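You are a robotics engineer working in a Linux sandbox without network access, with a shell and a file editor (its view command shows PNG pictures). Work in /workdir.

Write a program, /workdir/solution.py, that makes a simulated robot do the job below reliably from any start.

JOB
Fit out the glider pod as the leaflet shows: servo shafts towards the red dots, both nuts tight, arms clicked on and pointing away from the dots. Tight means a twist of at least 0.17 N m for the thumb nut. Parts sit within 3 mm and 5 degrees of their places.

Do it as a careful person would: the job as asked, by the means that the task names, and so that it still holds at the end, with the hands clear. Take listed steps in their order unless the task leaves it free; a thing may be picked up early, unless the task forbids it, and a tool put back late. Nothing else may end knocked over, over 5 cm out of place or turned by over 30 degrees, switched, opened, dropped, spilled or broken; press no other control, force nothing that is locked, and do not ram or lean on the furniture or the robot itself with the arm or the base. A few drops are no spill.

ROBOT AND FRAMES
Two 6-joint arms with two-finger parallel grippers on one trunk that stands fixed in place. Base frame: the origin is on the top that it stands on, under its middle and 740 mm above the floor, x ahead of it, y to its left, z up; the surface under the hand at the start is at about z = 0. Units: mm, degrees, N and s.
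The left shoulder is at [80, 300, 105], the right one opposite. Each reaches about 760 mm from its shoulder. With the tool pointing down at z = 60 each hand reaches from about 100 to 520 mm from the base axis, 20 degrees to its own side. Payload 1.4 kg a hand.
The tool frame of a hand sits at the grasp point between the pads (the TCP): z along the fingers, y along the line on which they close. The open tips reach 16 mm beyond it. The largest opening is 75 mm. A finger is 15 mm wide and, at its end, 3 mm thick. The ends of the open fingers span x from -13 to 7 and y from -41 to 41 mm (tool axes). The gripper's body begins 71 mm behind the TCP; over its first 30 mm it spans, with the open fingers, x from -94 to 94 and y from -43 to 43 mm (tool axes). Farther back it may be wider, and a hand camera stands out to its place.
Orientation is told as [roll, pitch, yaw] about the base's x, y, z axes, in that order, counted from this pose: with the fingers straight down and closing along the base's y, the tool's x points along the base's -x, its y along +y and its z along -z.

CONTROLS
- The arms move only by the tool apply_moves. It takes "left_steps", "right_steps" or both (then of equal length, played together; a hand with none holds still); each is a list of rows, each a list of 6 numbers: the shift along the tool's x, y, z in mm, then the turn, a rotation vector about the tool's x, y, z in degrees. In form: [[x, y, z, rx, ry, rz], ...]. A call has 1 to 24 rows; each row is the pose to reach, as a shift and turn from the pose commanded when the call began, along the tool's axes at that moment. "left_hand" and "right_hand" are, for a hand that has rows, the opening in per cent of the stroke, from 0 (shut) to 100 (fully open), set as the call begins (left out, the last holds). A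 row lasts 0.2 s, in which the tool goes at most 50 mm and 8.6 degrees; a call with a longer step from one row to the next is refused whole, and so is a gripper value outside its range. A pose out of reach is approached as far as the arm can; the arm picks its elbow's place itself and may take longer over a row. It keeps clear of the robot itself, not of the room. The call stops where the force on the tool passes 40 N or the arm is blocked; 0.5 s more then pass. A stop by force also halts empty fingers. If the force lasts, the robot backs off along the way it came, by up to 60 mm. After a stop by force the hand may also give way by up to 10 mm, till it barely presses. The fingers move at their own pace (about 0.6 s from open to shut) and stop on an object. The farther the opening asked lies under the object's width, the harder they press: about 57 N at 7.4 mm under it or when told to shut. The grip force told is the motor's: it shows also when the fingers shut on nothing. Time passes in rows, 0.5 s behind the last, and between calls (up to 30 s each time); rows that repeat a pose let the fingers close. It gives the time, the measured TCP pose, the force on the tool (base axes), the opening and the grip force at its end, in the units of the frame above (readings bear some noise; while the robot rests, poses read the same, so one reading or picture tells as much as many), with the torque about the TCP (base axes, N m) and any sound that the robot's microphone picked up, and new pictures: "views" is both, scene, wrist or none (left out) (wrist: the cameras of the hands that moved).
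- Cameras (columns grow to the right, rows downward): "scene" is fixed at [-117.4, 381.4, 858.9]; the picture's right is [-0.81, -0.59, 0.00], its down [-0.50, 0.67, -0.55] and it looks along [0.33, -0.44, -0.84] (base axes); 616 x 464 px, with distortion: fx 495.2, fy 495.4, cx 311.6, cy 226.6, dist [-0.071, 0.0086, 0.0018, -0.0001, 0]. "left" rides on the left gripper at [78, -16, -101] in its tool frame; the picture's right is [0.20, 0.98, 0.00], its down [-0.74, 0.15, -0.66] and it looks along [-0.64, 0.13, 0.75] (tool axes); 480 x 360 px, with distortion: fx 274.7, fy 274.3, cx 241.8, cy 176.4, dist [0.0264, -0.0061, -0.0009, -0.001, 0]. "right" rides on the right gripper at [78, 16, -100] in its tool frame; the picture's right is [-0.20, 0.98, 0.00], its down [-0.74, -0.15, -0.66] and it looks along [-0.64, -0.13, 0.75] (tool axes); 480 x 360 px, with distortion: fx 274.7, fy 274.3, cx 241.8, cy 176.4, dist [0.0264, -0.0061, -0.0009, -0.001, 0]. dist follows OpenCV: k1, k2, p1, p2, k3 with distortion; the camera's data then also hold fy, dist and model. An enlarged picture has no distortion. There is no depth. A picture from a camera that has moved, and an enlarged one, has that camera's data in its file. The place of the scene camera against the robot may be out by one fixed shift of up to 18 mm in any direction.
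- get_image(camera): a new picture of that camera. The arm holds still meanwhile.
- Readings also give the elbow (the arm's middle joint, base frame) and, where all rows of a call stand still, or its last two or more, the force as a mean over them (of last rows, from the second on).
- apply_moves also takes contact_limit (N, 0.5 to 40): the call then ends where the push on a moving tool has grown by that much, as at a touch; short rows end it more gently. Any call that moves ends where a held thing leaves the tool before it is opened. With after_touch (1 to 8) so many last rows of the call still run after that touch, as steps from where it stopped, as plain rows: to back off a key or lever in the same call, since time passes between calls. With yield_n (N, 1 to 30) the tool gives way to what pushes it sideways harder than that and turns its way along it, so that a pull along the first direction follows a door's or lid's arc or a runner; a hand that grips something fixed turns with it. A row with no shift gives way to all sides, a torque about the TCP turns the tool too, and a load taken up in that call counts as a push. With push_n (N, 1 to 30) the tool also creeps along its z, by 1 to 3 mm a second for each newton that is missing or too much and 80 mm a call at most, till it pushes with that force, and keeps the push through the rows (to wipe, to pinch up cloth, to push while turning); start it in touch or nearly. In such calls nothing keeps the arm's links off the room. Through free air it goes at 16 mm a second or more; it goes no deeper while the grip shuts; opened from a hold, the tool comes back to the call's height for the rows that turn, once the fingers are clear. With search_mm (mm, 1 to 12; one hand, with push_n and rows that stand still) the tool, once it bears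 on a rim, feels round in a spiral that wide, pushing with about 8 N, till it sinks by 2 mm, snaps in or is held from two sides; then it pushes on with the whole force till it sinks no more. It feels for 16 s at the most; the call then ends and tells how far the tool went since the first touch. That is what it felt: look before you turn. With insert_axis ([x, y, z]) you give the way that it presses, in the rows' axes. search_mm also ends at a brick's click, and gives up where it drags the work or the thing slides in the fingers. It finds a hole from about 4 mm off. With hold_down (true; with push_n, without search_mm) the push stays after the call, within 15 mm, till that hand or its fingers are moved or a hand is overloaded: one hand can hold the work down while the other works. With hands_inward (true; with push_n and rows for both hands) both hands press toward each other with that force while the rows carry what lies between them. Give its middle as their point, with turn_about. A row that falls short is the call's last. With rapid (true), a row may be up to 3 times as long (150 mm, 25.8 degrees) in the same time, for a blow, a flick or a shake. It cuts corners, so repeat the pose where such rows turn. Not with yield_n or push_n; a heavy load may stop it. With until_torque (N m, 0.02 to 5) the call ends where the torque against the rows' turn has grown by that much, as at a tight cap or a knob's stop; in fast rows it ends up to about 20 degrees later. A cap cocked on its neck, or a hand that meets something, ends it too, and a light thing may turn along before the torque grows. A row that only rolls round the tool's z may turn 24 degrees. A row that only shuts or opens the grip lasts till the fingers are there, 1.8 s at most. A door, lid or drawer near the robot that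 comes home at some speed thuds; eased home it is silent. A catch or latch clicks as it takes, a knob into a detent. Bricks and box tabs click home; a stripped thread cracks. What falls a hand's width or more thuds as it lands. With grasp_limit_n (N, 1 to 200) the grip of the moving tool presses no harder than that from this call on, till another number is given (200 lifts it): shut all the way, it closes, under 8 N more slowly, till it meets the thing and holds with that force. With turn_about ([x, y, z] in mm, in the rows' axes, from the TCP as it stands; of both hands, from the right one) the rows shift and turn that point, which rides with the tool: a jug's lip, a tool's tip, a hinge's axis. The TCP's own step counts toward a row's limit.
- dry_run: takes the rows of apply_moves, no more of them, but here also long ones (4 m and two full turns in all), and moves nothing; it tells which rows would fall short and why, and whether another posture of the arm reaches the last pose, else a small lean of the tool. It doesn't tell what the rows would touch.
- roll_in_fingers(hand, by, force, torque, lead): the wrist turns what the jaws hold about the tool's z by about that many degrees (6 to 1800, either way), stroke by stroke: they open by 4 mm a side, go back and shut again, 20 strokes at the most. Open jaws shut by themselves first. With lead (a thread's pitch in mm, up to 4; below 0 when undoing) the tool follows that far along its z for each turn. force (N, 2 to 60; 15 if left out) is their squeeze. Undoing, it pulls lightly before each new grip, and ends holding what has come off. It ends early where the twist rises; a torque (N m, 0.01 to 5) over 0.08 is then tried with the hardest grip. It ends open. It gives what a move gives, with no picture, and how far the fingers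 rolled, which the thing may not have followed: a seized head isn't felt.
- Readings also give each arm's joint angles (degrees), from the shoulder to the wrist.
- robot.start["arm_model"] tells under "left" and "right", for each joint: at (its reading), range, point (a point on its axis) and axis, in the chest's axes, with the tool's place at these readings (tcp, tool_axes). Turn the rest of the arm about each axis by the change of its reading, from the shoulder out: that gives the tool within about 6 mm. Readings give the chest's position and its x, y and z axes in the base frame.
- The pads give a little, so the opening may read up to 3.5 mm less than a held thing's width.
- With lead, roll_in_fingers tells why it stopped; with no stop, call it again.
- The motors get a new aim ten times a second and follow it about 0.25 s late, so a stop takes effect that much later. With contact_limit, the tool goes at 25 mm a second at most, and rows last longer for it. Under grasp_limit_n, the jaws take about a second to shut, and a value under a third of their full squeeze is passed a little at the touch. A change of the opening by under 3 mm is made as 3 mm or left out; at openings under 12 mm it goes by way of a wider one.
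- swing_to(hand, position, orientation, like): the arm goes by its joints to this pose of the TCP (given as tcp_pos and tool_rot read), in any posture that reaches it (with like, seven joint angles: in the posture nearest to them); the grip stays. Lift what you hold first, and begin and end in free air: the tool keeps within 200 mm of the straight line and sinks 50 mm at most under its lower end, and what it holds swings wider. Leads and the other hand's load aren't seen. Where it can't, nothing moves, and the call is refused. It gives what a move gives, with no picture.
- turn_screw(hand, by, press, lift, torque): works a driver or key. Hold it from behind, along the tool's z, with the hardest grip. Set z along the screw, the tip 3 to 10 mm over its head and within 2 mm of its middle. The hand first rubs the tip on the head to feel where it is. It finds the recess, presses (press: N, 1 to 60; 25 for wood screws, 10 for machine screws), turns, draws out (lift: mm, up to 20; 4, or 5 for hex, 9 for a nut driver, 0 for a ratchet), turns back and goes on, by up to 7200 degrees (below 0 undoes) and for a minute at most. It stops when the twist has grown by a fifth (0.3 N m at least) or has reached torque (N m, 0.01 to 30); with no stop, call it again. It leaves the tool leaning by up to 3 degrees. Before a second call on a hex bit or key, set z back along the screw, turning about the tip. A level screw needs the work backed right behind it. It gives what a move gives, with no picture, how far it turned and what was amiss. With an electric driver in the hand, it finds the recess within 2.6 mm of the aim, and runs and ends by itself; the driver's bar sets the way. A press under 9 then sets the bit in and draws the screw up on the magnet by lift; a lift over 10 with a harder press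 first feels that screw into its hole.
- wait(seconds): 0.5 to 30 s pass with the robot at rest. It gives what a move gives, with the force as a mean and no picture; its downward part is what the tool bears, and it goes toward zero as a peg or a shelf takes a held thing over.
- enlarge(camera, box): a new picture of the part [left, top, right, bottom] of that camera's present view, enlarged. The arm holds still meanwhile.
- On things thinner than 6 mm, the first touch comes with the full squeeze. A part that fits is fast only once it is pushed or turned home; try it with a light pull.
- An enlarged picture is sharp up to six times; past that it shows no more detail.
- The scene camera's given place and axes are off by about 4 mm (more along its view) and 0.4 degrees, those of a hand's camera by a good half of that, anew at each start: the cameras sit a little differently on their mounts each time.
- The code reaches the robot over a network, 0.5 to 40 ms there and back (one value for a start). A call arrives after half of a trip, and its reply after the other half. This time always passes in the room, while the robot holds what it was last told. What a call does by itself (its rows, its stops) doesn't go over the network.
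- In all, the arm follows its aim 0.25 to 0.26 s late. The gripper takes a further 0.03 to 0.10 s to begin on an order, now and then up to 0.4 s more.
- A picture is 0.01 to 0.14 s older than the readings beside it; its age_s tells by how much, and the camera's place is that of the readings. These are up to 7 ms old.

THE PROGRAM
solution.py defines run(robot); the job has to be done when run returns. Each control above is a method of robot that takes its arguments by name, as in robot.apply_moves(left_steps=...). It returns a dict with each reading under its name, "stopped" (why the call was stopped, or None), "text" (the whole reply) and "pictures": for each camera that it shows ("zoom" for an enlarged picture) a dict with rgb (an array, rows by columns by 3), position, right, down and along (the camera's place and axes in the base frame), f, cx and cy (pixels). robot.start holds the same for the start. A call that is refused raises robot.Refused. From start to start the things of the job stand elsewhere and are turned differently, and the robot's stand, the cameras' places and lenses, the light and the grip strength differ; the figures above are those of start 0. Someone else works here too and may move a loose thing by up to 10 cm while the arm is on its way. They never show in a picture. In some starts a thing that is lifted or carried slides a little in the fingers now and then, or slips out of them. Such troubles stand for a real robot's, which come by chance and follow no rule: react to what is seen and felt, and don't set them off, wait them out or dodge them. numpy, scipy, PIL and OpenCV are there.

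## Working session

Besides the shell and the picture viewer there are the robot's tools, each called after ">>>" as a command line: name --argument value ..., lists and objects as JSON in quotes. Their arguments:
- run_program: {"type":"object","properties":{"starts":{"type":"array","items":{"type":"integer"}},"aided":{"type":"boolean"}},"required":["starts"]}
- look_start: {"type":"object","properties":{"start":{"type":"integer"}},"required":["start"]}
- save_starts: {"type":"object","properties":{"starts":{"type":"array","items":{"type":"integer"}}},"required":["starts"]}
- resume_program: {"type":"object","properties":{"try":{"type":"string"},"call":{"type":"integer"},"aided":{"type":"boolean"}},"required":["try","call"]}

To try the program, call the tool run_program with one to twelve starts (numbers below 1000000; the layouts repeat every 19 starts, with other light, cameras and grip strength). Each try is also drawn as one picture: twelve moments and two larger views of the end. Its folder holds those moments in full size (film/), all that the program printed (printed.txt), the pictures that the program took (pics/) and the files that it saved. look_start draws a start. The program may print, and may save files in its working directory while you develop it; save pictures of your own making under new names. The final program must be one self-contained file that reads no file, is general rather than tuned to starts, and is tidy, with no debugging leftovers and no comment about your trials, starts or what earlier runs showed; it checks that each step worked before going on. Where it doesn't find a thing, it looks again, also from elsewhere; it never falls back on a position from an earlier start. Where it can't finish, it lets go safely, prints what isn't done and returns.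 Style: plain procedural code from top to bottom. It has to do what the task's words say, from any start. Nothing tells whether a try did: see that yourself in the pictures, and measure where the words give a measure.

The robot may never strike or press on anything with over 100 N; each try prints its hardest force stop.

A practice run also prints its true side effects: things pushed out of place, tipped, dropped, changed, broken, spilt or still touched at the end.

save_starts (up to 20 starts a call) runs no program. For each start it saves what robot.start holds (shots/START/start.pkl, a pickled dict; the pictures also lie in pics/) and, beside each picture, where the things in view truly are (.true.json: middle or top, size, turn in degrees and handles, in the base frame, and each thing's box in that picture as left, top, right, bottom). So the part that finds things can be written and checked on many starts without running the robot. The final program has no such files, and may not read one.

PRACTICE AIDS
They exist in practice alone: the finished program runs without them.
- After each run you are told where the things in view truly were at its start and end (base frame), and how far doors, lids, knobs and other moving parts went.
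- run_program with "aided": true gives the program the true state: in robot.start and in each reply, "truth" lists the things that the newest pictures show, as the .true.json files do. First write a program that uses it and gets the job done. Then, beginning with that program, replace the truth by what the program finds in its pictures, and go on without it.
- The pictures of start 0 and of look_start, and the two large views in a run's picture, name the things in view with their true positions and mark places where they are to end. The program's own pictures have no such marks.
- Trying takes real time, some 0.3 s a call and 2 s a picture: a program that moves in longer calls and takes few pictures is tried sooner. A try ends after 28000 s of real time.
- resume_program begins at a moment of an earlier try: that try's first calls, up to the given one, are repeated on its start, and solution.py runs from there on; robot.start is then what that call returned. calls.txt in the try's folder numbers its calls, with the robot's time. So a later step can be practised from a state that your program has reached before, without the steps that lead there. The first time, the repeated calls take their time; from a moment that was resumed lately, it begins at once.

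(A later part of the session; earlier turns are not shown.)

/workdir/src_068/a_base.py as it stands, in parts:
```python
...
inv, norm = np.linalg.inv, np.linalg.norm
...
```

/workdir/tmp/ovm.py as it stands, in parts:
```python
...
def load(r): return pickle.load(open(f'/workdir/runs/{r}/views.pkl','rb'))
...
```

>>> run_program --starts '[642,643,644,645,646,647,648,649,650,651,652,653]'

```text
start 642: the program ran to its end; ended at 1215 s after 904 calls; force stops 0; side effects: none; picture: runs/069_start642/film.png
truly, at the start (base frame, mm): standard servo middle [254.0, -94.0, 23.0], turned 7.0 degrees; standard servo middle [390.0, 26.0, 23.0], turned -77.0 degrees; standard servo middle [397.0, -142.0, 23.0], turned 43.0 degrees; clamp frame middle [314.0, -135.0, 18.0], turned -90.0 degrees; receiver battery middle [310.0, 74.0, 15.0], turned -171.0 degrees; servo arm middle [182.0, -293.0, 21.0], turned -90.0 degrees; servo arm middle [234.0, -293.0, 21.0], turned -90.0 degrees; servo arm middle [286.0, -293.0, 21.0], turned -90.0 degrees; thumb nut middle [365.0, -339.0, 7.0], turned -3.0 degrees; thumb nut middle [377.0, -219.0, 7.0], turned 94.0 degrees; top spar middle [294.0, 293.0, 15.0], turned 0.0 degrees; top spar middle [294.0, 324.0, 15.0], turned 0.0 degrees; trailing edge strip middle [294.0, 355.0, 18.0], turned 0.0 degrees; leading edge strip middle [294.0, 386.0, 20.0], turned 0.0 degrees; slotted spar middle [294.0, 417.0, 19.0], turned 0.0 degrees; slotted spar middle [294.0, 448.0, 19.0], turned 0.0 degrees
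truly, at the end (base frame, mm): standard servo middle [185.0, -5.0, 53.0], turned -90.0 degrees; standard servo middle [185.0, -50.0, 53.0], turned -90.0 degrees; standard servo middle [185.0, -95.0, 53.0], turned -90.0 degrees; clamp frame middle [185.0, -50.0, 60.0], turned -90.0 degrees; receiver battery middle [185.0, 103.0, 57.0], turned 90.0 degrees; servo arm middle [184.0, -4.0, 76.0], turned -93.0 degrees; servo arm middle [184.0, -50.0, 76.0], turned -90.0 degrees; servo arm middle [185.0, -95.0, 76.0], turned -90.0 degrees; thumb nut middle [185.0, 40.0, 69.0], turned 22.0 degrees; leading edge strip middle [294.0, 386.0, 20.0], turned 0.0 degrees; trailing edge strip middle [294.0, 355.0, 18.0], turned 0.0 degrees; slotted spar middle [294.0, 417.0, 19.0], turned 0.0 degrees; top spar middle [294.0, 324.0, 15.0], turned 0.0 degrees; slotted spar middle [294.0, 448.0, 19.0], turned 0.0 degrees; top spar middle [294.0, 293.0, 15.0], turned 0.0 degrees; wing joiner rod middle [367.0, 575.0, 24.0], turned -90.0 degrees
The pod is fitted out.

start 643: the program ran to its end; ended at 1196 s after 955 calls; force stops 0; side effects: none; picture: runs/069_start643/film.png
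truly, at the start (base frame, mm): standard servo middle [435.0, 14.0, 23.0], turned -8.0 degrees; standard servo middle [508.0, 136.0, 23.0], turned -23.0 degrees; standard servo middle [380.0, 176.0, 23.0], turned -162.0 degrees; clamp frame middle [414.0, -135.0, 18.0], turned -90.0 degrees; receiver battery middle [483.0, 239.0, 15.0], turned 20.0 degrees; servo arm middle [282.0, -293.0, 21.0], turned -90.0 degrees; servo arm middle [334.0, -293.0, 21.0], turned -90.0 degrees; servo arm middle [386.0, -293.0, 21.0], turned -90.0 degrees; thumb nut middle [207.0, -399.0, 7.0], turned 122.0 degrees; thumb nut middle [467.0, -303.0, 7.0], turned 161.0 degrees; top spar middle [394.0, 293.0, 15.0], turned 0.0 degrees; top spar middle [394.0, 324.0, 15.0], turned 0.0 degrees; trailing edge strip middle [394.0, 355.0, 18.0], turned 0.0 degrees; leading edge strip middle [394.0, 386.0, 20.0], turned 0.0 degrees; slotted spar middle [394.0, 417.0, 19.0], turned 0.0 degrees; slotted spar middle [394.0, 448.0, 19.0], turned 0.0 degrees
truly, at the end (base frame, mm): standard servo middle [285.0, -95.0, 53.0], turned -90.0 degrees; standard servo middle [285.0, -5.0, 53.0], turned -90.0 degrees; standard servo middle [285.0, -50.0, 53.0], turned -90.0 degrees; clamp frame middle [285.0, -49.0, 60.0], turned 90.0 degrees; receiver battery middle [286.0, 103.0, 57.0], turned -90.0 degrees; servo arm middle [284.0, -5.0, 76.0], turned -89.0 degrees; servo arm middle [284.0, -50.0, 76.0], turned -90.0 degrees; servo arm middle [284.0, -95.0, 76.0], turned -90.0 degrees; thumb nut middle [285.0, -140.0, 69.0], turned -158.0 degrees; thumb nut middle [285.0, 40.0, 69.0], turned 173.0 degrees; trailing edge strip middle [394.0, 355.0, 18.0], turned 0.0 degrees; leading edge strip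 middle [394.0, 386.0, 20.0], turned 0.0 degrees; top spar middle [394.0, 324.0, 15.0], turned 0.0 degrees; slotted spar middle [394.0, 417.0, 19.0], turned 0.0 degrees; top spar middle [394.0, 293.0, 15.0], turned 0.0 degrees; slotted spar middle [394.0, 448.0, 19.0], turned 0.0 degrees
The pod is fitted out.

start 644: the program ran to its end; ended at 1291 s after 1153 calls; force stops 0; side effects: none; picture: runs/069_start644/film.png
truly, at the start (base frame, mm): standard servo middle [256.0, 293.0, 23.0], turned 45.0 degrees; standard servo middle [258.0, 108.0, 23.0], turned 21.0 degrees; standard servo middle [320.0, 121.0, 23.0], turned -161.0 degrees; clamp frame middle [314.0, -85.0, 18.0], turned -90.0 degrees; receiver battery middle [290.0, 211.0, 15.0], turned -170.0 degrees; servo arm middle [182.0, -243.0, 21.0], turned -90.0 degrees; servo arm middle [234.0, -243.0, 21.0], turned -90.0 degrees; servo arm middle [286.0, -243.0, 21.0], turned -90.0 degrees; thumb nut middle [121.0, -199.0, 7.0], turned -40.0 degrees; thumb nut middle [129.0, -355.0, 7.0], turned 127.0 degrees; top spar middle [294.0, 343.0, 15.0], turned 0.0 degrees; top spar middle [294.0, 374.0, 15.0], turned 0.0 degrees; trailing edge strip middle [294.0, 405.0, 18.0], turned 0.0 degrees; leading edge strip middle [294.0, 436.0, 20.0], turned 0.0 degrees; slotted spar middle [294.0, 467.0, 19.0], turned 0.0 degrees; slotted spar middle [294.0, 498.0, 19.0], turned 0.0 degrees
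truly, at the end (base frame, mm): standard servo middle [185.0, 0.0, 53.0], turned -90.0 degrees; standard servo middle [185.0, 45.0, 53.0], turned -90.0 degrees; standard servo middle [185.0, -45.0, 53.0], turned -90.0 degrees; clamp frame middle [185.0, 1.0, 60.0], turned -90.0 degrees; receiver battery middle [185.0, 153.0, 57.0], turned 90.0 degrees; servo arm middle [185.0, 0.0, 76.0], turned -90.0 degrees; servo arm middle [185.0, -44.0, 76.0], turned -92.0 degrees; servo arm middle [185.0, 45.0, 76.0], turned -90.0 degrees; thumb nut middle [185.0, 90.0, 69.0], turned 1.0 degrees; thumb nut middle [185.0, -90.0, 69.0], turned 62.0 degrees; top spar middle [294.0, 374.0, 15.0], turned 0.0 degrees; trailing edge strip middle [294.0, 405.0, 18.0], turned 0.0 degrees; top spar middle [294.0, 343.0, 15.0], turned 0.0 degrees; leading edge strip middle [294.0, 436.0, 20.0], turned 0.0 degrees; slotted spar middle [294.0, 467.0, 19.0], turned 0.0 degrees; slotted spar middle [294.0, 498.0, 19.0], turned 0.0 degrees
The pod is fitted out.

start 645: the program ran to its end; ended at 1239 s after 1240 calls; force stops 0; side effects: none; picture: runs/069_start645/film.png
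truly, at the start (base frame, mm): standard servo middle [479.0, 274.0, 23.0], turned -33.0 degrees; standard servo middle [448.0, 53.0, 23.0], turned 102.0 degrees; standard servo middle [348.0, 233.0, 23.0], turned -174.0 degrees; clamp frame middle [414.0, -85.0, 18.0], turned -90.0 degrees; servo arm middle [282.0, -243.0, 21.0], turned -90.0 degrees; servo arm middle [334.0, -243.0, 21.0], turned -90.0 degrees; servo arm middle [386.0, -243.0, 21.0], turned -90.0 degrees; thumb nut middle [206.0, -199.0, 7.0], turned 34.0 degrees; thumb nut middle [268.0, -281.0, 15.0], turned -109.0 degrees; top spar middle [394.0, 343.0, 15.0], turned 0.0 degrees; top spar middle [394.0, 374.0, 15.0], turned 0.0 degrees; trailing edge strip middle [394.0, 405.0, 18.0], turned 0.0 degrees; leading edge strip middle [394.0, 436.0, 20.0], turned 0.0 degrees; slotted spar middle [394.0, 467.0, 19.0], turned 0.0 degrees; slotted spar middle [394.0, 498.0, 19.0], turned 0.0 degrees; glider leaflet middle [640.0, -63.0, 133.0], turned -91.0 degrees
truly, at the end (base frame, mm): standard servo middle [285.0, 0.0, 53.0], turned -90.0 degrees; standard servo middle [285.0, 45.0, 53.0], turned -90.0 degrees; standard servo middle [285.0, -45.0, 53.0], turned -90.0 degrees; clamp frame middle [285.0, 1.0, 60.0], turned -90.0 degrees; receiver battery middle [285.0, 152.0, 57.0], turned -90.0 degrees; servo arm middle [284.0, 45.0, 76.0], turned -90.0 degrees; servo arm middle [285.0, 0.0, 76.0], turned -89.0 degrees; servo arm middle [284.0, -45.0, 76.0], turned -90.0 degrees; thumb nut middle [285.0, -90.0, 69.0], turned -70.0 degrees; thumb nut middle [285.0, 90.0, 69.0], turned 104.0 degrees; top spar middle [394.0, 374.0, 15.0], turned 0.0 degrees; trailing edge strip middle [394.0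, 405.0, 18.0], turned 0.0 degrees; top spar middle [394.0, 343.0, 15.0], turned 0.0 degrees; leading edge strip middle [394.0, 436.0, 20.0], turned 0.0 degrees; slotted spar middle [394.0, 467.0, 19.0], turned 0.0 degrees; slotted spar middle [394.0, 498.0, 19.0], turned 0.0 degrees
The pod is fitted out.

start 646: the program ran to its end; ended at 1256 s after 1079 calls; force stops 0; side effects: none; picture: runs/069_start646/film.png
truly, at the start (base frame, mm): standard servo middle [398.0, -132.0, 23.0], turned -71.0 degrees; standard servo middle [324.0, 120.0, 23.0], turned 137.0 degrees; clamp frame middle [314.0, -85.0, 18.0], turned -90.0 degrees; receiver battery middle [245.0, 281.0, 15.0], turned -135.0 degrees; servo arm middle [182.0, -243.0, 21.0], turned -90.0 degrees; servo arm middle [234.0, -243.0, 21.0], turned -90.0 degrees; servo arm middle [286.0, -243.0, 21.0], turned -90.0 degrees; thumb nut middle [404.0, -300.0, 7.0], turned 134.0 degrees; thumb nut middle [226.0, -365.0, 7.0], turned -72.0 degrees; top spar middle [294.0, 343.0, 15.0], turned 0.0 degrees; top spar middle [294.0, 374.0, 15.0], turned 0.0 degrees; trailing edge strip middle [294.0, 405.0, 18.0], turned 0.0 degrees; leading edge strip middle [294.0, 436.0, 20.0], turned 0.0 degrees; slotted spar middle [294.0, 467.0, 19.0], turned 0.0 degrees; slotted spar middle [294.0, 498.0, 19.0], turned 0.0 degrees; glider leaflet middle [543.0, -30.0, 133.0], turned -90.0 degrees
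truly, at the end (base frame, mm): standard servo middle [185.0, 45.0, 53.0], turned -90.0 degrees; standard servo middle [185.0, -45.0, 53.0], turned -90.0 degrees; standard servo middle [185.0, 0.0, 53.0], turned -90.0 degrees; clamp frame middle [185.0, -1.0, 60.0], turned -90.0 degrees; receiver battery middle [185.0, 152.0, 57.0], turned 90.0 degrees; servo arm middle [185.0, -45.0, 76.0], turned -91.0 degrees; servo arm middle [184.0, 45.0, 76.0], turned -88.0 degrees; servo arm middle [185.0, 0.0, 76.0], turned -89.0 degrees; thumb nut middle [185.0, -90.0, 69.0], turned -158.0 degrees; thumb nut middle [185.0, 90.0, 69.0], turned 59.0 degrees; top spar middle [294.0, 374.0, 15.0], turned 0.0 degrees; trailing edge strip middle [294.0, 405.0, 18.0], turned 0.0 degrees; top spar middle [294.0, 343.0, 15.0], turned 0.0 degrees; leading edge strip middle [294.0, 436.0, 20.0], turned 0.0 degrees; slotted spar middle [294.0, 467.0, 19.0], turned 0.0 degrees; slotted spar middle [294.0, 498.0, 19.0], turned 0.0 degrees
The pod is fitted out.

start 647: the program ran to its end; ended at 1269 s after 1088 calls; force stops 0; side effects: none; picture: runs/069_start647/film.png
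truly, at the start (base frame, mm): standard servo middle [464.0, 234.0, 23.0], turned 32.0 degrees; standard servo middle [395.0, 51.0, 23.0], turned -107.0 degrees; standard servo middle [419.0, 136.0, 23.0], turned -106.0 degrees; clamp frame middle [414.0, -85.0, 18.0], turned -90.0 degrees; receiver battery middle [397.0, 225.0, 15.0], turned 45.0 degrees; servo arm middle [282.0, -243.0, 21.0], turned -90.0 degrees; servo arm middle [334.0, -243.0, 21.0], turned -90.0 degrees; servo arm middle [386.0, -243.0, 21.0], turned -90.0 degrees; thumb nut middle [483.0, -55.0, 7.0], turned 13.0 degrees; thumb nut middle [243.0, -318.0, 7.0], turned -38.0 degrees; top spar middle [394.0, 343.0, 15.0], turned 0.0 degrees; top spar middle [394.0, 374.0, 15.0], turned 0.0 degrees; trailing edge strip middle [394.0, 405.0, 18.0], turned 0.0 degrees; leading edge strip middle [394.0, 436.0, 20.0], turned 0.0 degrees; slotted spar middle [394.0, 467.0, 19.0], turned 0.0 degrees; slotted spar middle [394.0, 498.0, 19.0], turned 0.0 degrees
truly, at the end (base frame, mm): standard servo middle [285.0, 45.0, 53.0], turned -90.0 degrees; standard servo middle [285.0, 0.0, 53.0], turned -90.0 degrees; standard servo middle [285.0, -45.0, 53.0], turned -90.0 degrees; clamp frame middle [285.0, 0.0, 60.0], turned 90.0 degrees; receiver battery middle [286.0, 152.0, 57.0], turned -90.0 degrees; servo arm middle [285.0, 45.0, 76.0], turned -90.0 degrees; servo arm middle [285.0, -45.0, 76.0], turned -90.0 degrees; servo arm middle [285.0, 0.0, 76.0], turned -90.0 degrees; thumb nut middle [285.0, 90.0, 69.0], turned 10.0 degrees; thumb nut middle [285.0, -90.0, 69.0], turned -72.0 degrees; top spar middle [394.0, 374.0, 15.0], turned 0.0 degrees; trailing edge strip middle [394.0, 405.0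, 18.0], turned 0.0 degrees; top spar middle [394.0, 343.0, 15.0], turned 0.0 degrees; leading edge strip middle [394.0, 436.0, 20.0], turned 0.0 degrees; slotted spar middle [394.0, 467.0, 19.0], turned 0.0 degrees; slotted spar middle [394.0, 498.0, 19.0], turned 0.0 degrees
The pod is fitted out.

start 648: the program ran to its end; ended at 1273 s after 1013 calls; force stops 0; side effects: none; picture: runs/069_start648/film.png
truly, at the start (base frame, mm): standard servo middle [388.0, 82.0, 23.0], turned 47.0 degrees; standard servo middle [323.0, 241.0, 23.0], turned -85.0 degrees; standard servo middle [341.0, -197.0, 23.0], turned -41.0 degrees; clamp frame middle [414.0, -85.0, 18.0], turned -90.0 degrees; receiver battery middle [511.0, 268.0, 15.0], turned -158.0 degrees; servo arm middle [282.0, -243.0, 21.0], turned -90.0 degrees; servo arm middle [334.0, -243.0, 21.0], turned -90.0 degrees; servo arm middle [386.0, -243.0, 21.0], turned -90.0 degrees; thumb nut middle [191.0, -229.0, 7.0], turned 152.0 degrees; thumb nut middle [472.0, -175.0, 7.0], turned -85.0 degrees; top spar middle [394.0, 343.0, 15.0], turned 0.0 degrees; top spar middle [394.0, 374.0, 15.0], turned 0.0 degrees; trailing edge strip middle [394.0, 405.0, 18.0], turned 0.0 degrees; leading edge strip middle [394.0, 436.0, 20.0], turned 0.0 degrees; slotted spar middle [394.0, 467.0, 19.0], turned 0.0 degrees; slotted spar middle [394.0, 498.0, 19.0], turned 0.0 degrees
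truly, at the end (base frame, mm): standard servo middle [285.0, 45.0, 53.0], turned -90.0 degrees; standard servo middle [285.0, 0.0, 53.0], turned -90.0 degrees; standard servo middle [285.0, -45.0, 53.0], turned -90.0 degrees; clamp frame middle [285.0, 0.0, 60.0], turned -90.0 degrees; receiver battery middle [285.0, 152.0, 57.0], turned 90.0 degrees; servo arm middle [285.0, 45.0, 76.0], turned -90.0 degrees; servo arm middle [285.0, -45.0, 76.0], turned -90.0 degrees; servo arm middle [284.0, 0.0, 76.0], turned -89.0 degrees; thumb nut middle [285.0, -90.0, 69.0], turned 40.0 degrees; thumb nut middle [285.0, 90.0, 69.0], turned -122.0 degrees; top spar middle [394.0, 374.0, 15.0], turned 0.0 degrees; top spar middle [394.0, 343.0, 15.0], turned 0.0 degrees
The pod is fitted out.

start 649: the program ran to its end; ended at 1164 s after 929 calls; force stops 0; side effects: none; picture: runs/069_start649/film.png
truly, at the start (base frame, mm): standard servo middle [152.0, 159.0, 23.0], turned -113.0 degrees; standard servo middle [307.0, 97.0, 23.0], turned 35.0 degrees; standard servo middle [401.0, -82.0, 23.0], turned 45.0 degrees; clamp frame middle [314.0, -185.0, 18.0], turned -90.0 degrees; receiver battery middle [289.0, -37.0, 15.0], turned 66.0 degrees; servo arm middle [182.0, -343.0, 21.0], turned -90.0 degrees; servo arm middle [234.0, -343.0, 21.0], turned -90.0 degrees; servo arm middle [286.0, -343.0, 21.0], turned -90.0 degrees; thumb nut middle [241.0, -278.0, 7.0], turned -135.0 degrees; thumb nut middle [380.0, -350.0, 7.0], turned -139.0 degrees; trailing edge strip middle [294.0, 305.0, 18.0], turned 0.0 degrees; top spar middle [294.0, 274.0, 15.0], turned 0.0 degrees; leading edge strip middle [294.0, 336.0, 20.0], turned 0.0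 degrees; top spar middle [294.0, 243.0, 15.0], turned 0.0 degrees; slotted spar middle [294.0, 367.0, 19.0], turned 0.0 degrees; slotted spar middle [294.0, 398.0, 19.0], turned 0.0 degrees
truly, at the end (base frame, mm): standard servo middle [185.0, -55.0, 53.0], turned -90.0 degrees; standard servo middle [185.0, -145.0, 53.0], turned -90.0 degrees; standard servo middle [185.0, -100.0, 53.0], turned -90.0 degrees; clamp frame middle [185.0, -99.0, 60.0], turned 90.0 degrees; receiver battery middle [185.0, 52.0, 57.0], turned 90.0 degrees; servo arm middle [184.0, -54.0, 76.0], turned -93.0 degrees; servo arm middle [185.0, -100.0, 76.0], turned -89.0 degrees; servo arm middle [184.0, -145.0, 76.0], turned -90.0 degrees; thumb nut middle [185.0, -190.0, 69.0], turned -78.0 degrees; thumb nut middle [185.0, -10.0, 69.0], turned 133.0 degrees; leading edge strip middle [294.0, 336.0, 20.0], turned 0.0 degrees; trailing edge strip middle [294.0, 305.0, 18.0], turned 0.0 degrees; top spar middle [294.0, 274.0, 15.0], turned 0.0 degrees; top spar middle [294.0, 243.0, 15.0], turned 0.0 degrees; glider leaflet middle [554.0, -134.0, 133.0], turned -90.0 degrees
The pod is fitted out.

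start 650: the program ran to its end; ended at 1392 s after 1126 calls; force stops 0; side effects: none; picture: runs/069_start650/film.png
truly, at the start (base frame, mm): standard servo middle [403.0, -26.0, 23.0], turned 162.0 degrees; standard servo middle [346.0, 158.0, 23.0], turned -53.0 degrees; standard servo middle [477.0, 23.0, 23.0], turned -149.0 degrees; clamp frame middle [414.0, -185.0, 18.0], turned -90.0 degrees; receiver battery middle [487.0, 98.0, 15.0], turned 79.0 degrees; servo arm middle [282.0, -343.0, 21.0], turned -90.0 degrees; servo arm middle [334.0, -343.0, 21.0], turned -90.0 degrees; servo arm middle [386.0, -343.0, 21.0], turned -90.0 degrees; thumb nut middle [466.0, -384.0, 7.0], turned 119.0 degrees; thumb nut middle [221.0, -276.0, 7.0], turned 153.0 degrees; trailing edge strip middle [394.0, 305.0, 18.0], turned 0.0 degrees; top spar middle [394.0, 274.0, 15.0], turned 0.0 degrees; leading edge strip middle [394.0, 336.0, 20.0], turned 0.0 degrees; top spar middle [394.0, 243.0, 15.0], turned 0.0 degrees; slotted spar middle [394.0, 367.0, 19.0], turned 0.0 degrees; slotted spar middle [394.0, 398.0, 19.0], turned 0.0 degrees
truly, at the end (base frame, mm): standard servo middle [285.0, -100.0, 53.0], turned -90.0 degrees; standard servo middle [285.0, -145.0, 53.0], turned -90.0 degrees; standard servo middle [285.0, -55.0, 53.0], turned -90.0 degrees; clamp frame middle [285.0, -99.0, 60.0], turned 90.0 degrees; receiver battery middle [285.0, 51.0, 57.0], turned -90.0 degrees; servo arm middle [285.0, -55.0, 76.0], turned -89.0 degrees; servo arm middle [284.0, -100.0, 76.0], turned -89.0 degrees; servo arm middle [284.0, -145.0, 76.0], turned -90.0 degrees; thumb nut middle [285.0, -190.0, 69.0], turned 154.0 degrees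; thumb nut middle [285.0, -10.0, 69.0], turned -110.0 degrees; trailing edge strip middle [394.0, 305.0, 18.0], turned 0.0 degrees; top spar middle [394.0, 274.0, 15.0], turned 0.0 degrees; top spar middle [394.0, 243.0, 15.0], turned 0.0 degrees
The pod is fitted out.

start 651: the program ran to its end; ended at 1350 s after 1193 calls; force stops 0; side effects: none; picture: runs/069_start651/film.png
truly, at the start (base frame, mm): standard servo middle [408.0, 261.0, 23.0], turned 137.0 degrees; standard servo middle [337.0, 189.0, 23.0], turned -28.0 degrees; standard servo middle [264.0, 288.0, 23.0], turned 23.0 degrees; clamp frame middle [314.0, -85.0, 18.0], turned -90.0 degrees; receiver battery middle [300.0, 97.0, 15.0], turned -119.0 degrees; servo arm middle [182.0, -243.0, 21.0], turned -90.0 degrees; servo arm middle [234.0, -243.0, 21.0], turned -90.0 degrees; servo arm middle [286.0, -243.0, 21.0], turned -90.0 degrees; thumb nut middle [275.0, -360.0, 7.0], turned 73.0 degrees; thumb nut middle [411.0, -44.0, 7.0], turned -101.0 degrees; top spar middle [294.0, 343.0, 15.0], turned 0.0 degrees; top spar middle [294.0, 374.0, 15.0], turned 0.0 degrees; trailing edge strip middle [294.0, 405.0, 18.0], turned 0.0 degrees; leading edge strip middle [294.0, 436.0, 20.0], turned 0.0 degrees; slotted spar middle [294.0, 467.0, 19.0], turned 0.0 degrees; slotted spar middle [294.0, 498.0, 19.0], turned 0.0 degrees
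truly, at the end (base frame, mm): standard servo middle [185.0, 45.0, 53.0], turned -90.0 degrees; standard servo middle [185.0, -45.0, 53.0], turned -90.0 degrees; standard servo middle [185.0, 0.0, 53.0], turned -90.0 degrees; clamp frame middle [185.0, 0.0, 60.0], turned -90.0 degrees; receiver battery middle [186.0, 152.0, 57.0], turned 90.0 degrees; servo arm middle [185.0, 0.0, 76.0], turned -90.0 degrees; servo arm middle [185.0, -45.0, 76.0], turned -90.0 degrees; servo arm middle [185.0, 45.0, 76.0], turned -91.0 degrees; thumb nut middle [185.0, -90.0, 69.0], turned 7.0 degrees; thumb nut middle [185.0, 90.0, 69.0], turned 117.0 degrees; top spar middle [294.0, 374.0, 15.0], turned 0.0 degrees; trailing edge strip middle [294.0, 405.0, 18.0], turned 0.0 degrees; top spar middle [294.0, 343.0, 15.0], turned 0.0 degrees; leading edge strip middle [294.0, 436.0, 20.0], turned 0.0 degrees; slotted spar middle [294.0, 467.0, 19.0], turned 0.0 degrees; wing joiner rod middle [367.0, 625.0, 24.0], turned -90.0 degrees
The pod is fitted out.

start 652: the program ran to its end; ended at 1247 s after 1077 calls; force stops 0; side effects: none; picture: runs/069_start652/film.png
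truly, at the start (base frame, mm): standard servo middle [451.0, 36.0, 23.0], turned -123.0 degrees; standard servo middle [308.0, 164.0, 23.0], turned 163.0 degrees; standard servo middle [507.0, 335.0, 23.0], turned 77.0 degrees; clamp frame middle [364.0, -35.0, 18.0], turned -90.0 degrees; receiver battery middle [417.0, 265.0, 15.0], turned 14.0 degrees; servo arm middle [232.0, -193.0, 21.0], turned -90.0 degrees; servo arm middle [284.0, -193.0, 21.0], turned -90.0 degrees; servo arm middle [336.0, -193.0, 21.0], turned -90.0 degrees; thumb nut middle [356.0, 103.0, 7.0], turned -13.0 degrees; thumb nut middle [52.0, -100.0, 7.0], turned 97.0 degrees; top spar middle [344.0, 393.0, 15.0], turned 0.0 degrees; top spar middle [344.0, 424.0, 15.0], turned 0.0 degrees; trailing edge strip middle [344.0, 455.0, 18.0], turned 0.0 degrees; leading edge strip middle [344.0, 486.0, 20.0], turned 0.0 degrees; slotted spar middle [344.0, 517.0, 19.0], turned 0.0 degrees; slotted spar middle [344.0, 548.0, 19.0], turned 0.0 degrees
truly, at the end (base frame, mm): standard servo middle [235.0, 5.0, 53.0], turned -90.0 degrees; standard servo middle [235.0, 50.0, 53.0], turned -90.0 degrees; standard servo middle [235.0, 95.0, 53.0], turned -90.0 degrees; clamp frame middle [235.0, 50.0, 60.0], turned -90.0 degrees; receiver battery middle [236.0, 202.0, 57.0], turned -90.0 degrees; servo arm middle [235.0, 50.0, 76.0], turned -90.0 degrees; servo arm middle [235.0, 95.0, 76.0], turned -90.0 degrees; servo arm middle [234.0, 5.0, 76.0], turned -89.0 degrees; thumb nut middle [235.0, -40.0, 69.0], turned -98.0 degrees; thumb nut middle [235.0, 140.0, 69.0], turned 133.0 degrees; top spar middle [344.0, 393.0, 15.0], turned 0.0 degrees; top spar middle [344.0, 424.0, 15.0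], turned 0.0 degrees; trailing edge strip middle [344.0, 455.0, 18.0], turned 0.0 degrees; leading edge strip middle [344.0, 486.0, 20.0], turned 0.0 degrees; slotted spar middle [344.0, 517.0, 19.0], turned 0.0 degrees; slotted spar middle [344.0, 548.0, 19.0], turned 0.0 degrees
The pod is fitted out.

start 653: the program ran to its end; ended at 1173 s after 1011 calls; force stops 0; side effects: none; picture: runs/069_start653/film.png
truly, at the start (base frame, mm): standard servo middle [303.0, 262.0, 23.0], turned -162.0 degrees; standard servo middle [482.0, 133.0, 23.0], turned -111.0 degrees; standard servo middle [389.0, 95.0, 23.0], turned -35.0 degrees; clamp frame middle [414.0, -85.0, 18.0], turned -90.0 degrees; receiver battery middle [496.0, -5.0, 15.0], turned -110.0 degrees; servo arm middle [282.0, -243.0, 21.0], turned -90.0 degrees; servo arm middle [334.0, -243.0, 21.0], turned -90.0 degrees; servo arm middle [386.0, -243.0, 21.0], turned -90.0 degrees; thumb nut middle [496.0, -155.0, 7.0], turned -139.0 degrees; thumb nut middle [357.0, -166.0, 7.0], turned -6.0 degrees; top spar middle [394.0, 343.0, 15.0], turned 0.0 degrees; top spar middle [394.0, 374.0, 15.0], turned 0.0 degrees; trailing edge strip middle [394.0, 405.0, 18.0], turned 0.0 degrees; leading edge strip middle [394.0, 436.0, 20.0], turned 0.0 degrees; slotted spar middle [394.0, 467.0, 19.0], turned 0.0 degrees; slotted spar middle [394.0, 498.0, 19.0], turned 0.0 degrees
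truly, at the end (base frame, mm): standard servo middle [285.0, 45.0, 53.0], turned -90.0 degrees; standard servo middle [285.0, 0.0, 53.0], turned -90.0 degrees; standard servo middle [285.0, -45.0, 53.0], turned -90.0 degrees; clamp frame middle [285.0, 0.0, 60.0], turned -90.0 degrees; receiver battery middle [285.0, 152.0, 57.0], turned -90.0 degrees; servo arm middle [285.0, 46.0, 76.0], turned -91.0 degrees; servo arm middle [285.0, 1.0, 76.0], turned -91.0 degrees; servo arm middle [285.0, -44.0, 76.0], turned -92.0 degrees; thumb nut middle [285.0, 90.0, 69.0], turned 80.0 degrees; thumb nut middle [285.0, -90.0, 69.0], turned 9.0 degrees; top spar middle [394.0, 374.0, 15.0], turned 0.0 degrees; trailing edge strip middle [394.0, 405.0, 18.0], turned 0.0 degrees; top spar middle [394.0, 343.0, 15.0], turned 0.0 degrees; leading edge strip middle [394.0, 436.0, 20.0], turned 0.0 degrees; slotted spar middle [394.0, 467.0, 19.0], turned 0.0 degrees; slotted spar middle [394.0, 498.0, 19.0], turned 0.0 degrees
The pod is fitted out.
```

```bash
cd /workdir; python - <<'EOF'
from PIL import Image, ImageDraw
import glob
out=Image.new('RGB',(8*240,6*180))
for k,s in enumerate(range(642,654)):
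    fs=sorted(glob.glob('runs/069_start%d/pics/*zoom*.png'%s),key=lambda f:int(f.split('/')[-1].split('_')[0]))
    for j,f in enumerate((fs[-7],fs[-5],fs[-4],fs[-2])):
        t=Image.open(f).convert('RGB').resize((240,180));ImageDraw.Draw(t).text((4,4),'%d %s'%(s,f.split('/')[-1]),fill=(255,255,0))
        out.paste(t,(((k%2)*4+j)*240,(k//2)*180))
out.save('tmp/bat_069.png')
EOF
python - <<'EOF'
# runs of pictures taken with nearly shut, empty fingers from three sides mark a search after something went astray
import glob,json,os,numpy as np
for r in sorted(glob.glob('/workdir/runs/06[89]_start*')):
    L=[l.split() for l in open(r+'/calls.txt')]
    print(os.path.basename(r),len(L),'zooms',len(glob.glob(r+'/pics/*zoom.png')),'dry',sum(l[-1]=='dry_run' for l in L))
EOF
head -c 600 runs/069_start642/pics/$(ls runs/069_start642/pics | grep json | head -3 | tail -1)
```

```text
068_start630 1004 zooms 103 dry 150
068_start631 999 zooms 113 dry 88
068_start632 1052 zooms 106 dry 157
068_start633 1043 zooms 102 dry 173
068_start634 1015 zooms 108 dry 128
068_start635 1150 zooms 113 dry 271
068_start636 1001 zooms 120 dry 30
068_start637 1139 zooms 116 dry 207
068_start638 986 zooms 106 dry 28
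068_start639 1458 zooms 156 dry 302
068_start640 1101 zooms 121 dry 135
068_start641 1085 zooms 109 dry 188
069_start642 904 zooms 111 dry 39
069_start643 955 zooms 105 dry 93
069_start644 1153 zooms 121 dry 194
069_start645 1240 zooms 120 dry 303
069_start646 1079 zooms 108 dry 190
069_start647 1088 zooms 114 dry 180
069_start648 1013 zooms 108 dry 104
069_start649 929 zooms 93 dry 117
069_start650 1126 zooms 126 dry 132
069_start651 1193 zooms 120 dry 230
069_start652 1077 zooms 110 dry 176
069_start653 1011 zooms 111 dry 128
{"position": [-411.4, -881.2, 787.2], "right": [0.7895, -0.6137, 0.0], "down": [-0.3262, -0.4197, -0.847], "along": [0.5198, 0.6687, -0.5316], "f": 586.8, "cx": 311.6, "cy": 226.6, "fy": 587.0, "dist": [-0.071, 0.0086, 0.0018, -0.0001, 0], "model": "radial", "age_s": 0.045}
```

View /workdir/tmp/bat_069.png

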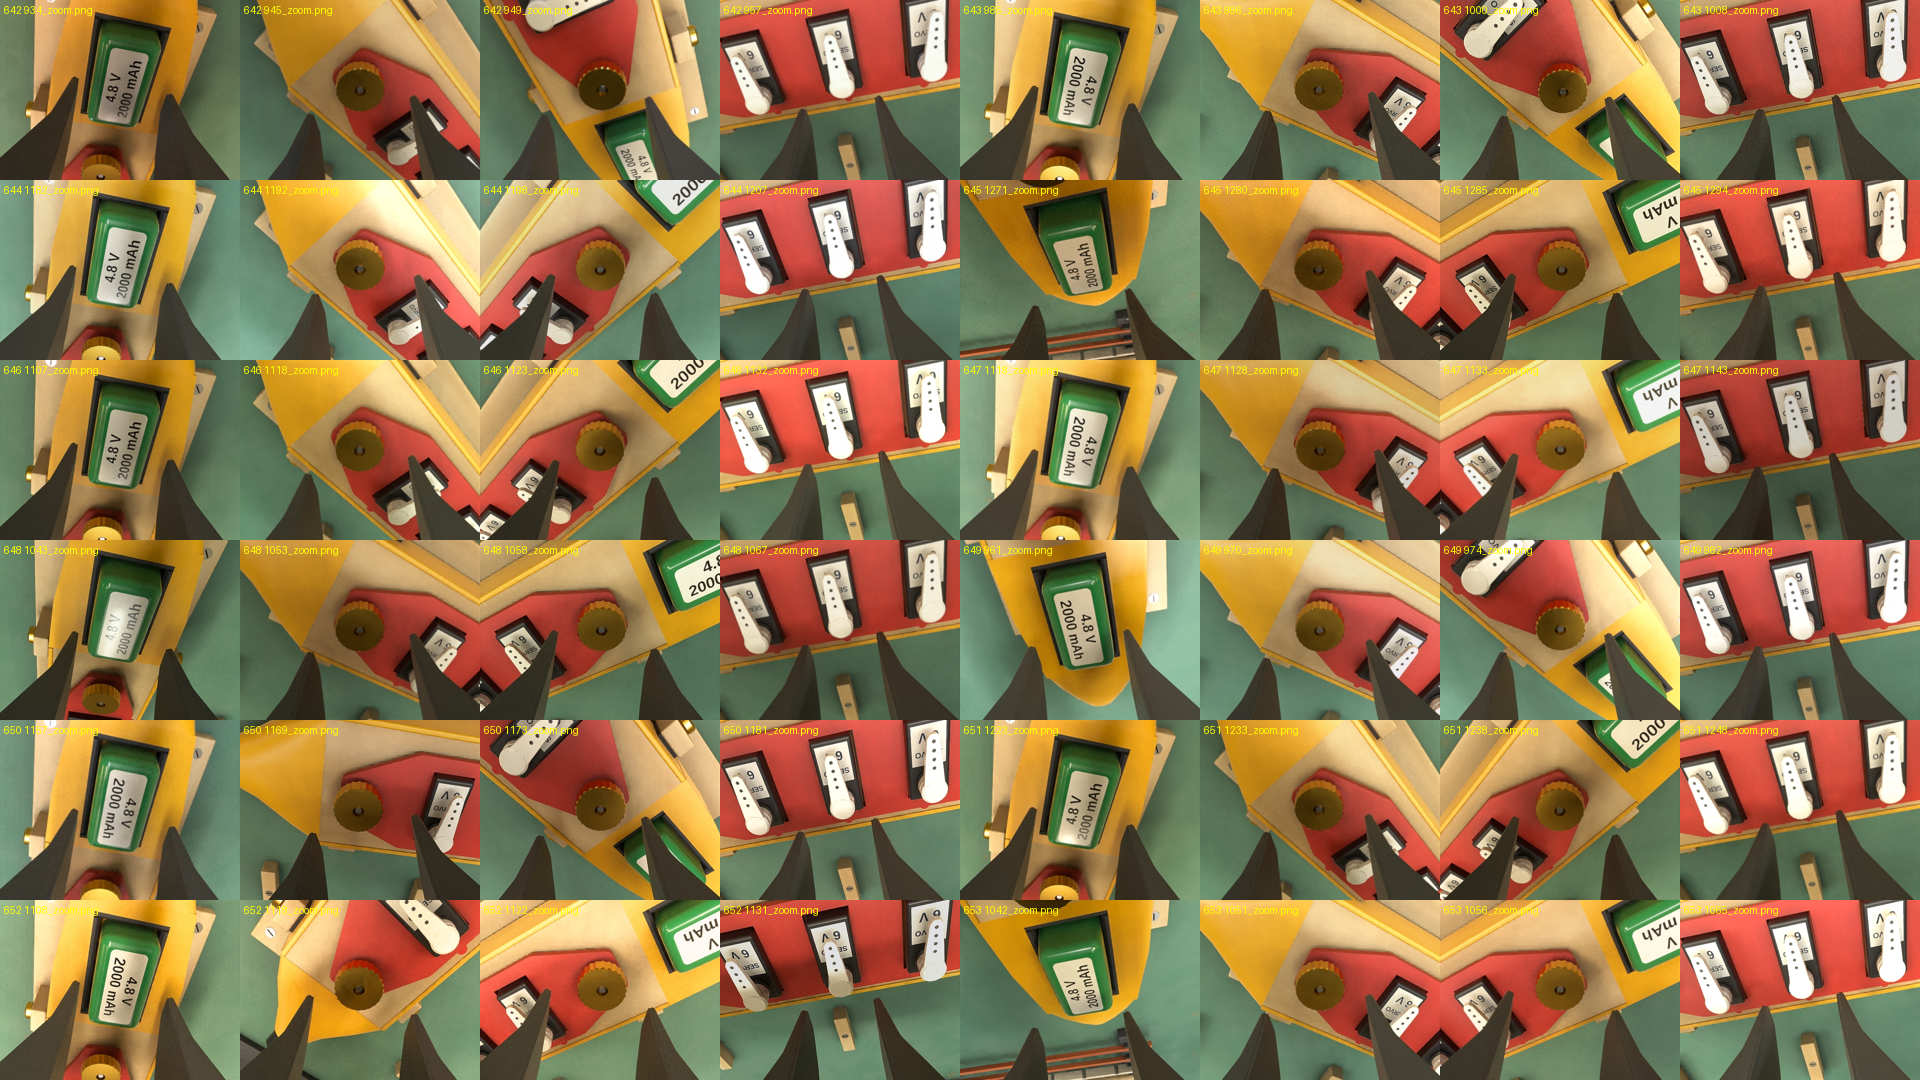

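View /workdir/runs/069_start642/film.png

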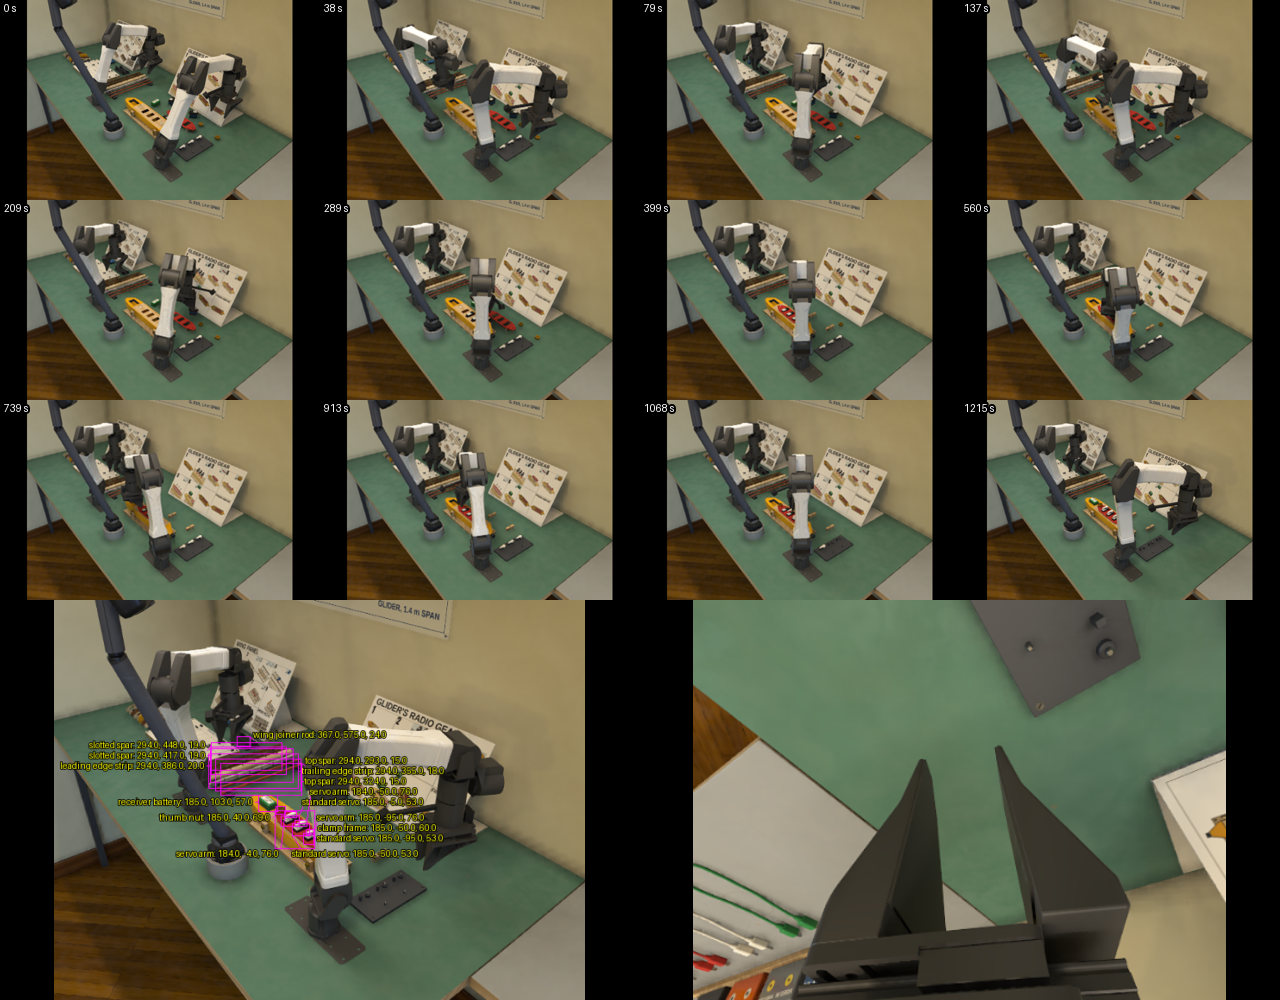

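```bash
cd /workdir; python - <<'EOF'
import glob,json,os,numpy as np
from PIL import Image, ImageDraw
rows=[]
for r in sorted(glob.glob('/workdir/runs/06[89]_start*')):
    fs=sorted(glob.glob(r+'/pics/*zoom.json'),key=lambda f:int(os.path.basename(f).split('_')[0]))
    D=[json.load(open(f)) for f in fs];N=[int(os.path.basename(f).split('_')[0]) for f in fs]
    hit=[np.array(d['position'])-np.array(d['along'])*d['position'][2]/d['along'][2] for d in D]
    yaw=[np.degrees(np.arctan2(d['right'][1],d['right'][0])) for d in D]
    last=-99
    for k in range(len(D)-1):
        turn=abs((yaw[k+1]-yaw[k]+180)%360-180)
        if N[k]>140 and k<len(D)-8 and turn>45 and np.linalg.norm(hit[k]-hit[k+1])<25 and min(D[k]['position'][2],D[k+1]['position'][2])>175:
            if k-last>3: rows.append((os.path.basename(r)[-3:],[f[:-4]+'png' for f in fs[max(0,k-5):k+3]]))
            last=k
print([(s,os.path.basename(f[5])) for s,f in rows])
W,H=120,90
n=len(rows);half=-(-n//2)
out=Image.new('RGB',(16*W+20,half*H))
for i,(s,fs) in enumerate(rows):
    for j,f in enumerate(fs):
        t=Image.open(f).convert('RGB').resize((W,H));ImageDraw.Draw(t).text((2,1),'%s %s'%(s,os.path.basename(f).split('_')[0]),fill=(255,255,0))
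        out.paste(t,((i//half)*(8*W+20)+j*W,(i%half)*H))
out.save('tmp/events.png');print(out.size)
EOF
```

```text
[('642', '292_zoom.png'), ('646', '294_zoom.png')]
(1940, 90)
```

View /workdir/tmp/events.png

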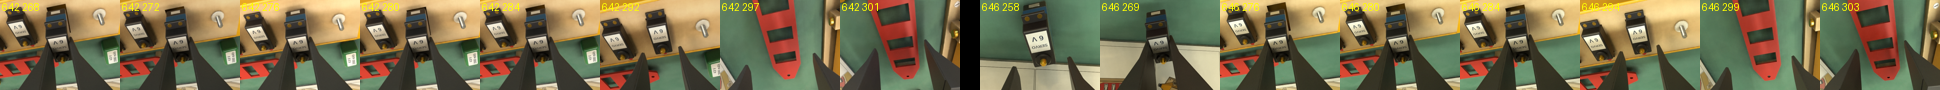

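```bash
cd /workdir; python - <<'EOF'
import glob,json,os,numpy as np
from PIL import Image, ImageDraw
rows=[]
for r in sorted(glob.glob('/workdir/runs/06[89]_start*')):
    fs=sorted(glob.glob(r+'/pics/*zoom.json'),key=lambda f:int(os.path.basename(f).split('_')[0]))
    D=[json.load(open(f)) for f in fs];N=[int(os.path.basename(f).split('_')[0]) for f in fs]
    w,h=Image.open(fs[0][:-4]+'png').size
    hit=[]
    for d in D:
        ray=np.array(d['right'])*(w/2-d['cx'])/d['f']+np.array(d['down'])*(h/2-d['cy'])/d['f']+d['along']
        hit.append(np.array(d['position'])-ray*d['position'][2]/ray[2])
    yaw=[np.degrees(np.arctan2(d['right'][1],d['right'][0])) for d in D]
    last=-99
    for k in range(len(D)-1):
        turn=abs((yaw[k+1]-yaw[k]+180)%360-180)
        if N[k]>135 and k<len(D)-8 and turn>45 and np.linalg.norm(hit[k]-hit[k+1])<45 and min(D[k]['position'][2],D[k+1]['position'][2])>170:
            if k-last>3: rows.append((os.path.basename(r)[-3:],[f[:-4]+'png' for f in fs[max(0,k-5):k+3]]))
            last=k
print([(s,os.path.basename(f[5])) for s,f in rows])
W,H=200,150
out=Image.new('RGB',(8*W,len(rows)*H))
for i,(s,fs) in enumerate(rows):
    for j,f in enumerate(fs):
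        t=Image.open(f).convert('RGB').resize((W,H));ImageDraw.Draw(t).text((2,1),'%s %s'%(s,os.path.basename(f).split('_')[0]),fill=(255,255,0))
        out.paste(t,(j*W,i*H))
out.save('tmp/events.png');print(out.size)
EOF
```

```text
[('631', '219_zoom.png'), ('632', '1011_zoom.png'), ('633', '266_zoom.png'), ('636', '260_zoom.png'), ('636', '823_zoom.png'), ('637', '283_zoom.png'), ('637', '616_zoom.png'), ('638', '493_zoom.png'), ('639', '751_zoom.png'), ('639', '802_zoom.png'), ('639', '864_zoom.png'), ('639', '1302_zoom.png'), ('639', '1365_zoom.png'), ('640', '283_zoom.png'), ('642', '239_zoom.png'), ('642', '521_zoom.png'), ('644', '314_zoom.png'), ('647', '287_zoom.png'), ('648', '301_zoom.png'), ('650', '418_zoom.png'), ('650', '650_zoom.png'), ('650', '711_zoom.png'), ('651', '507_zoom.png'), ('652', '275_zoom.png')]
(1600, 3600)
```

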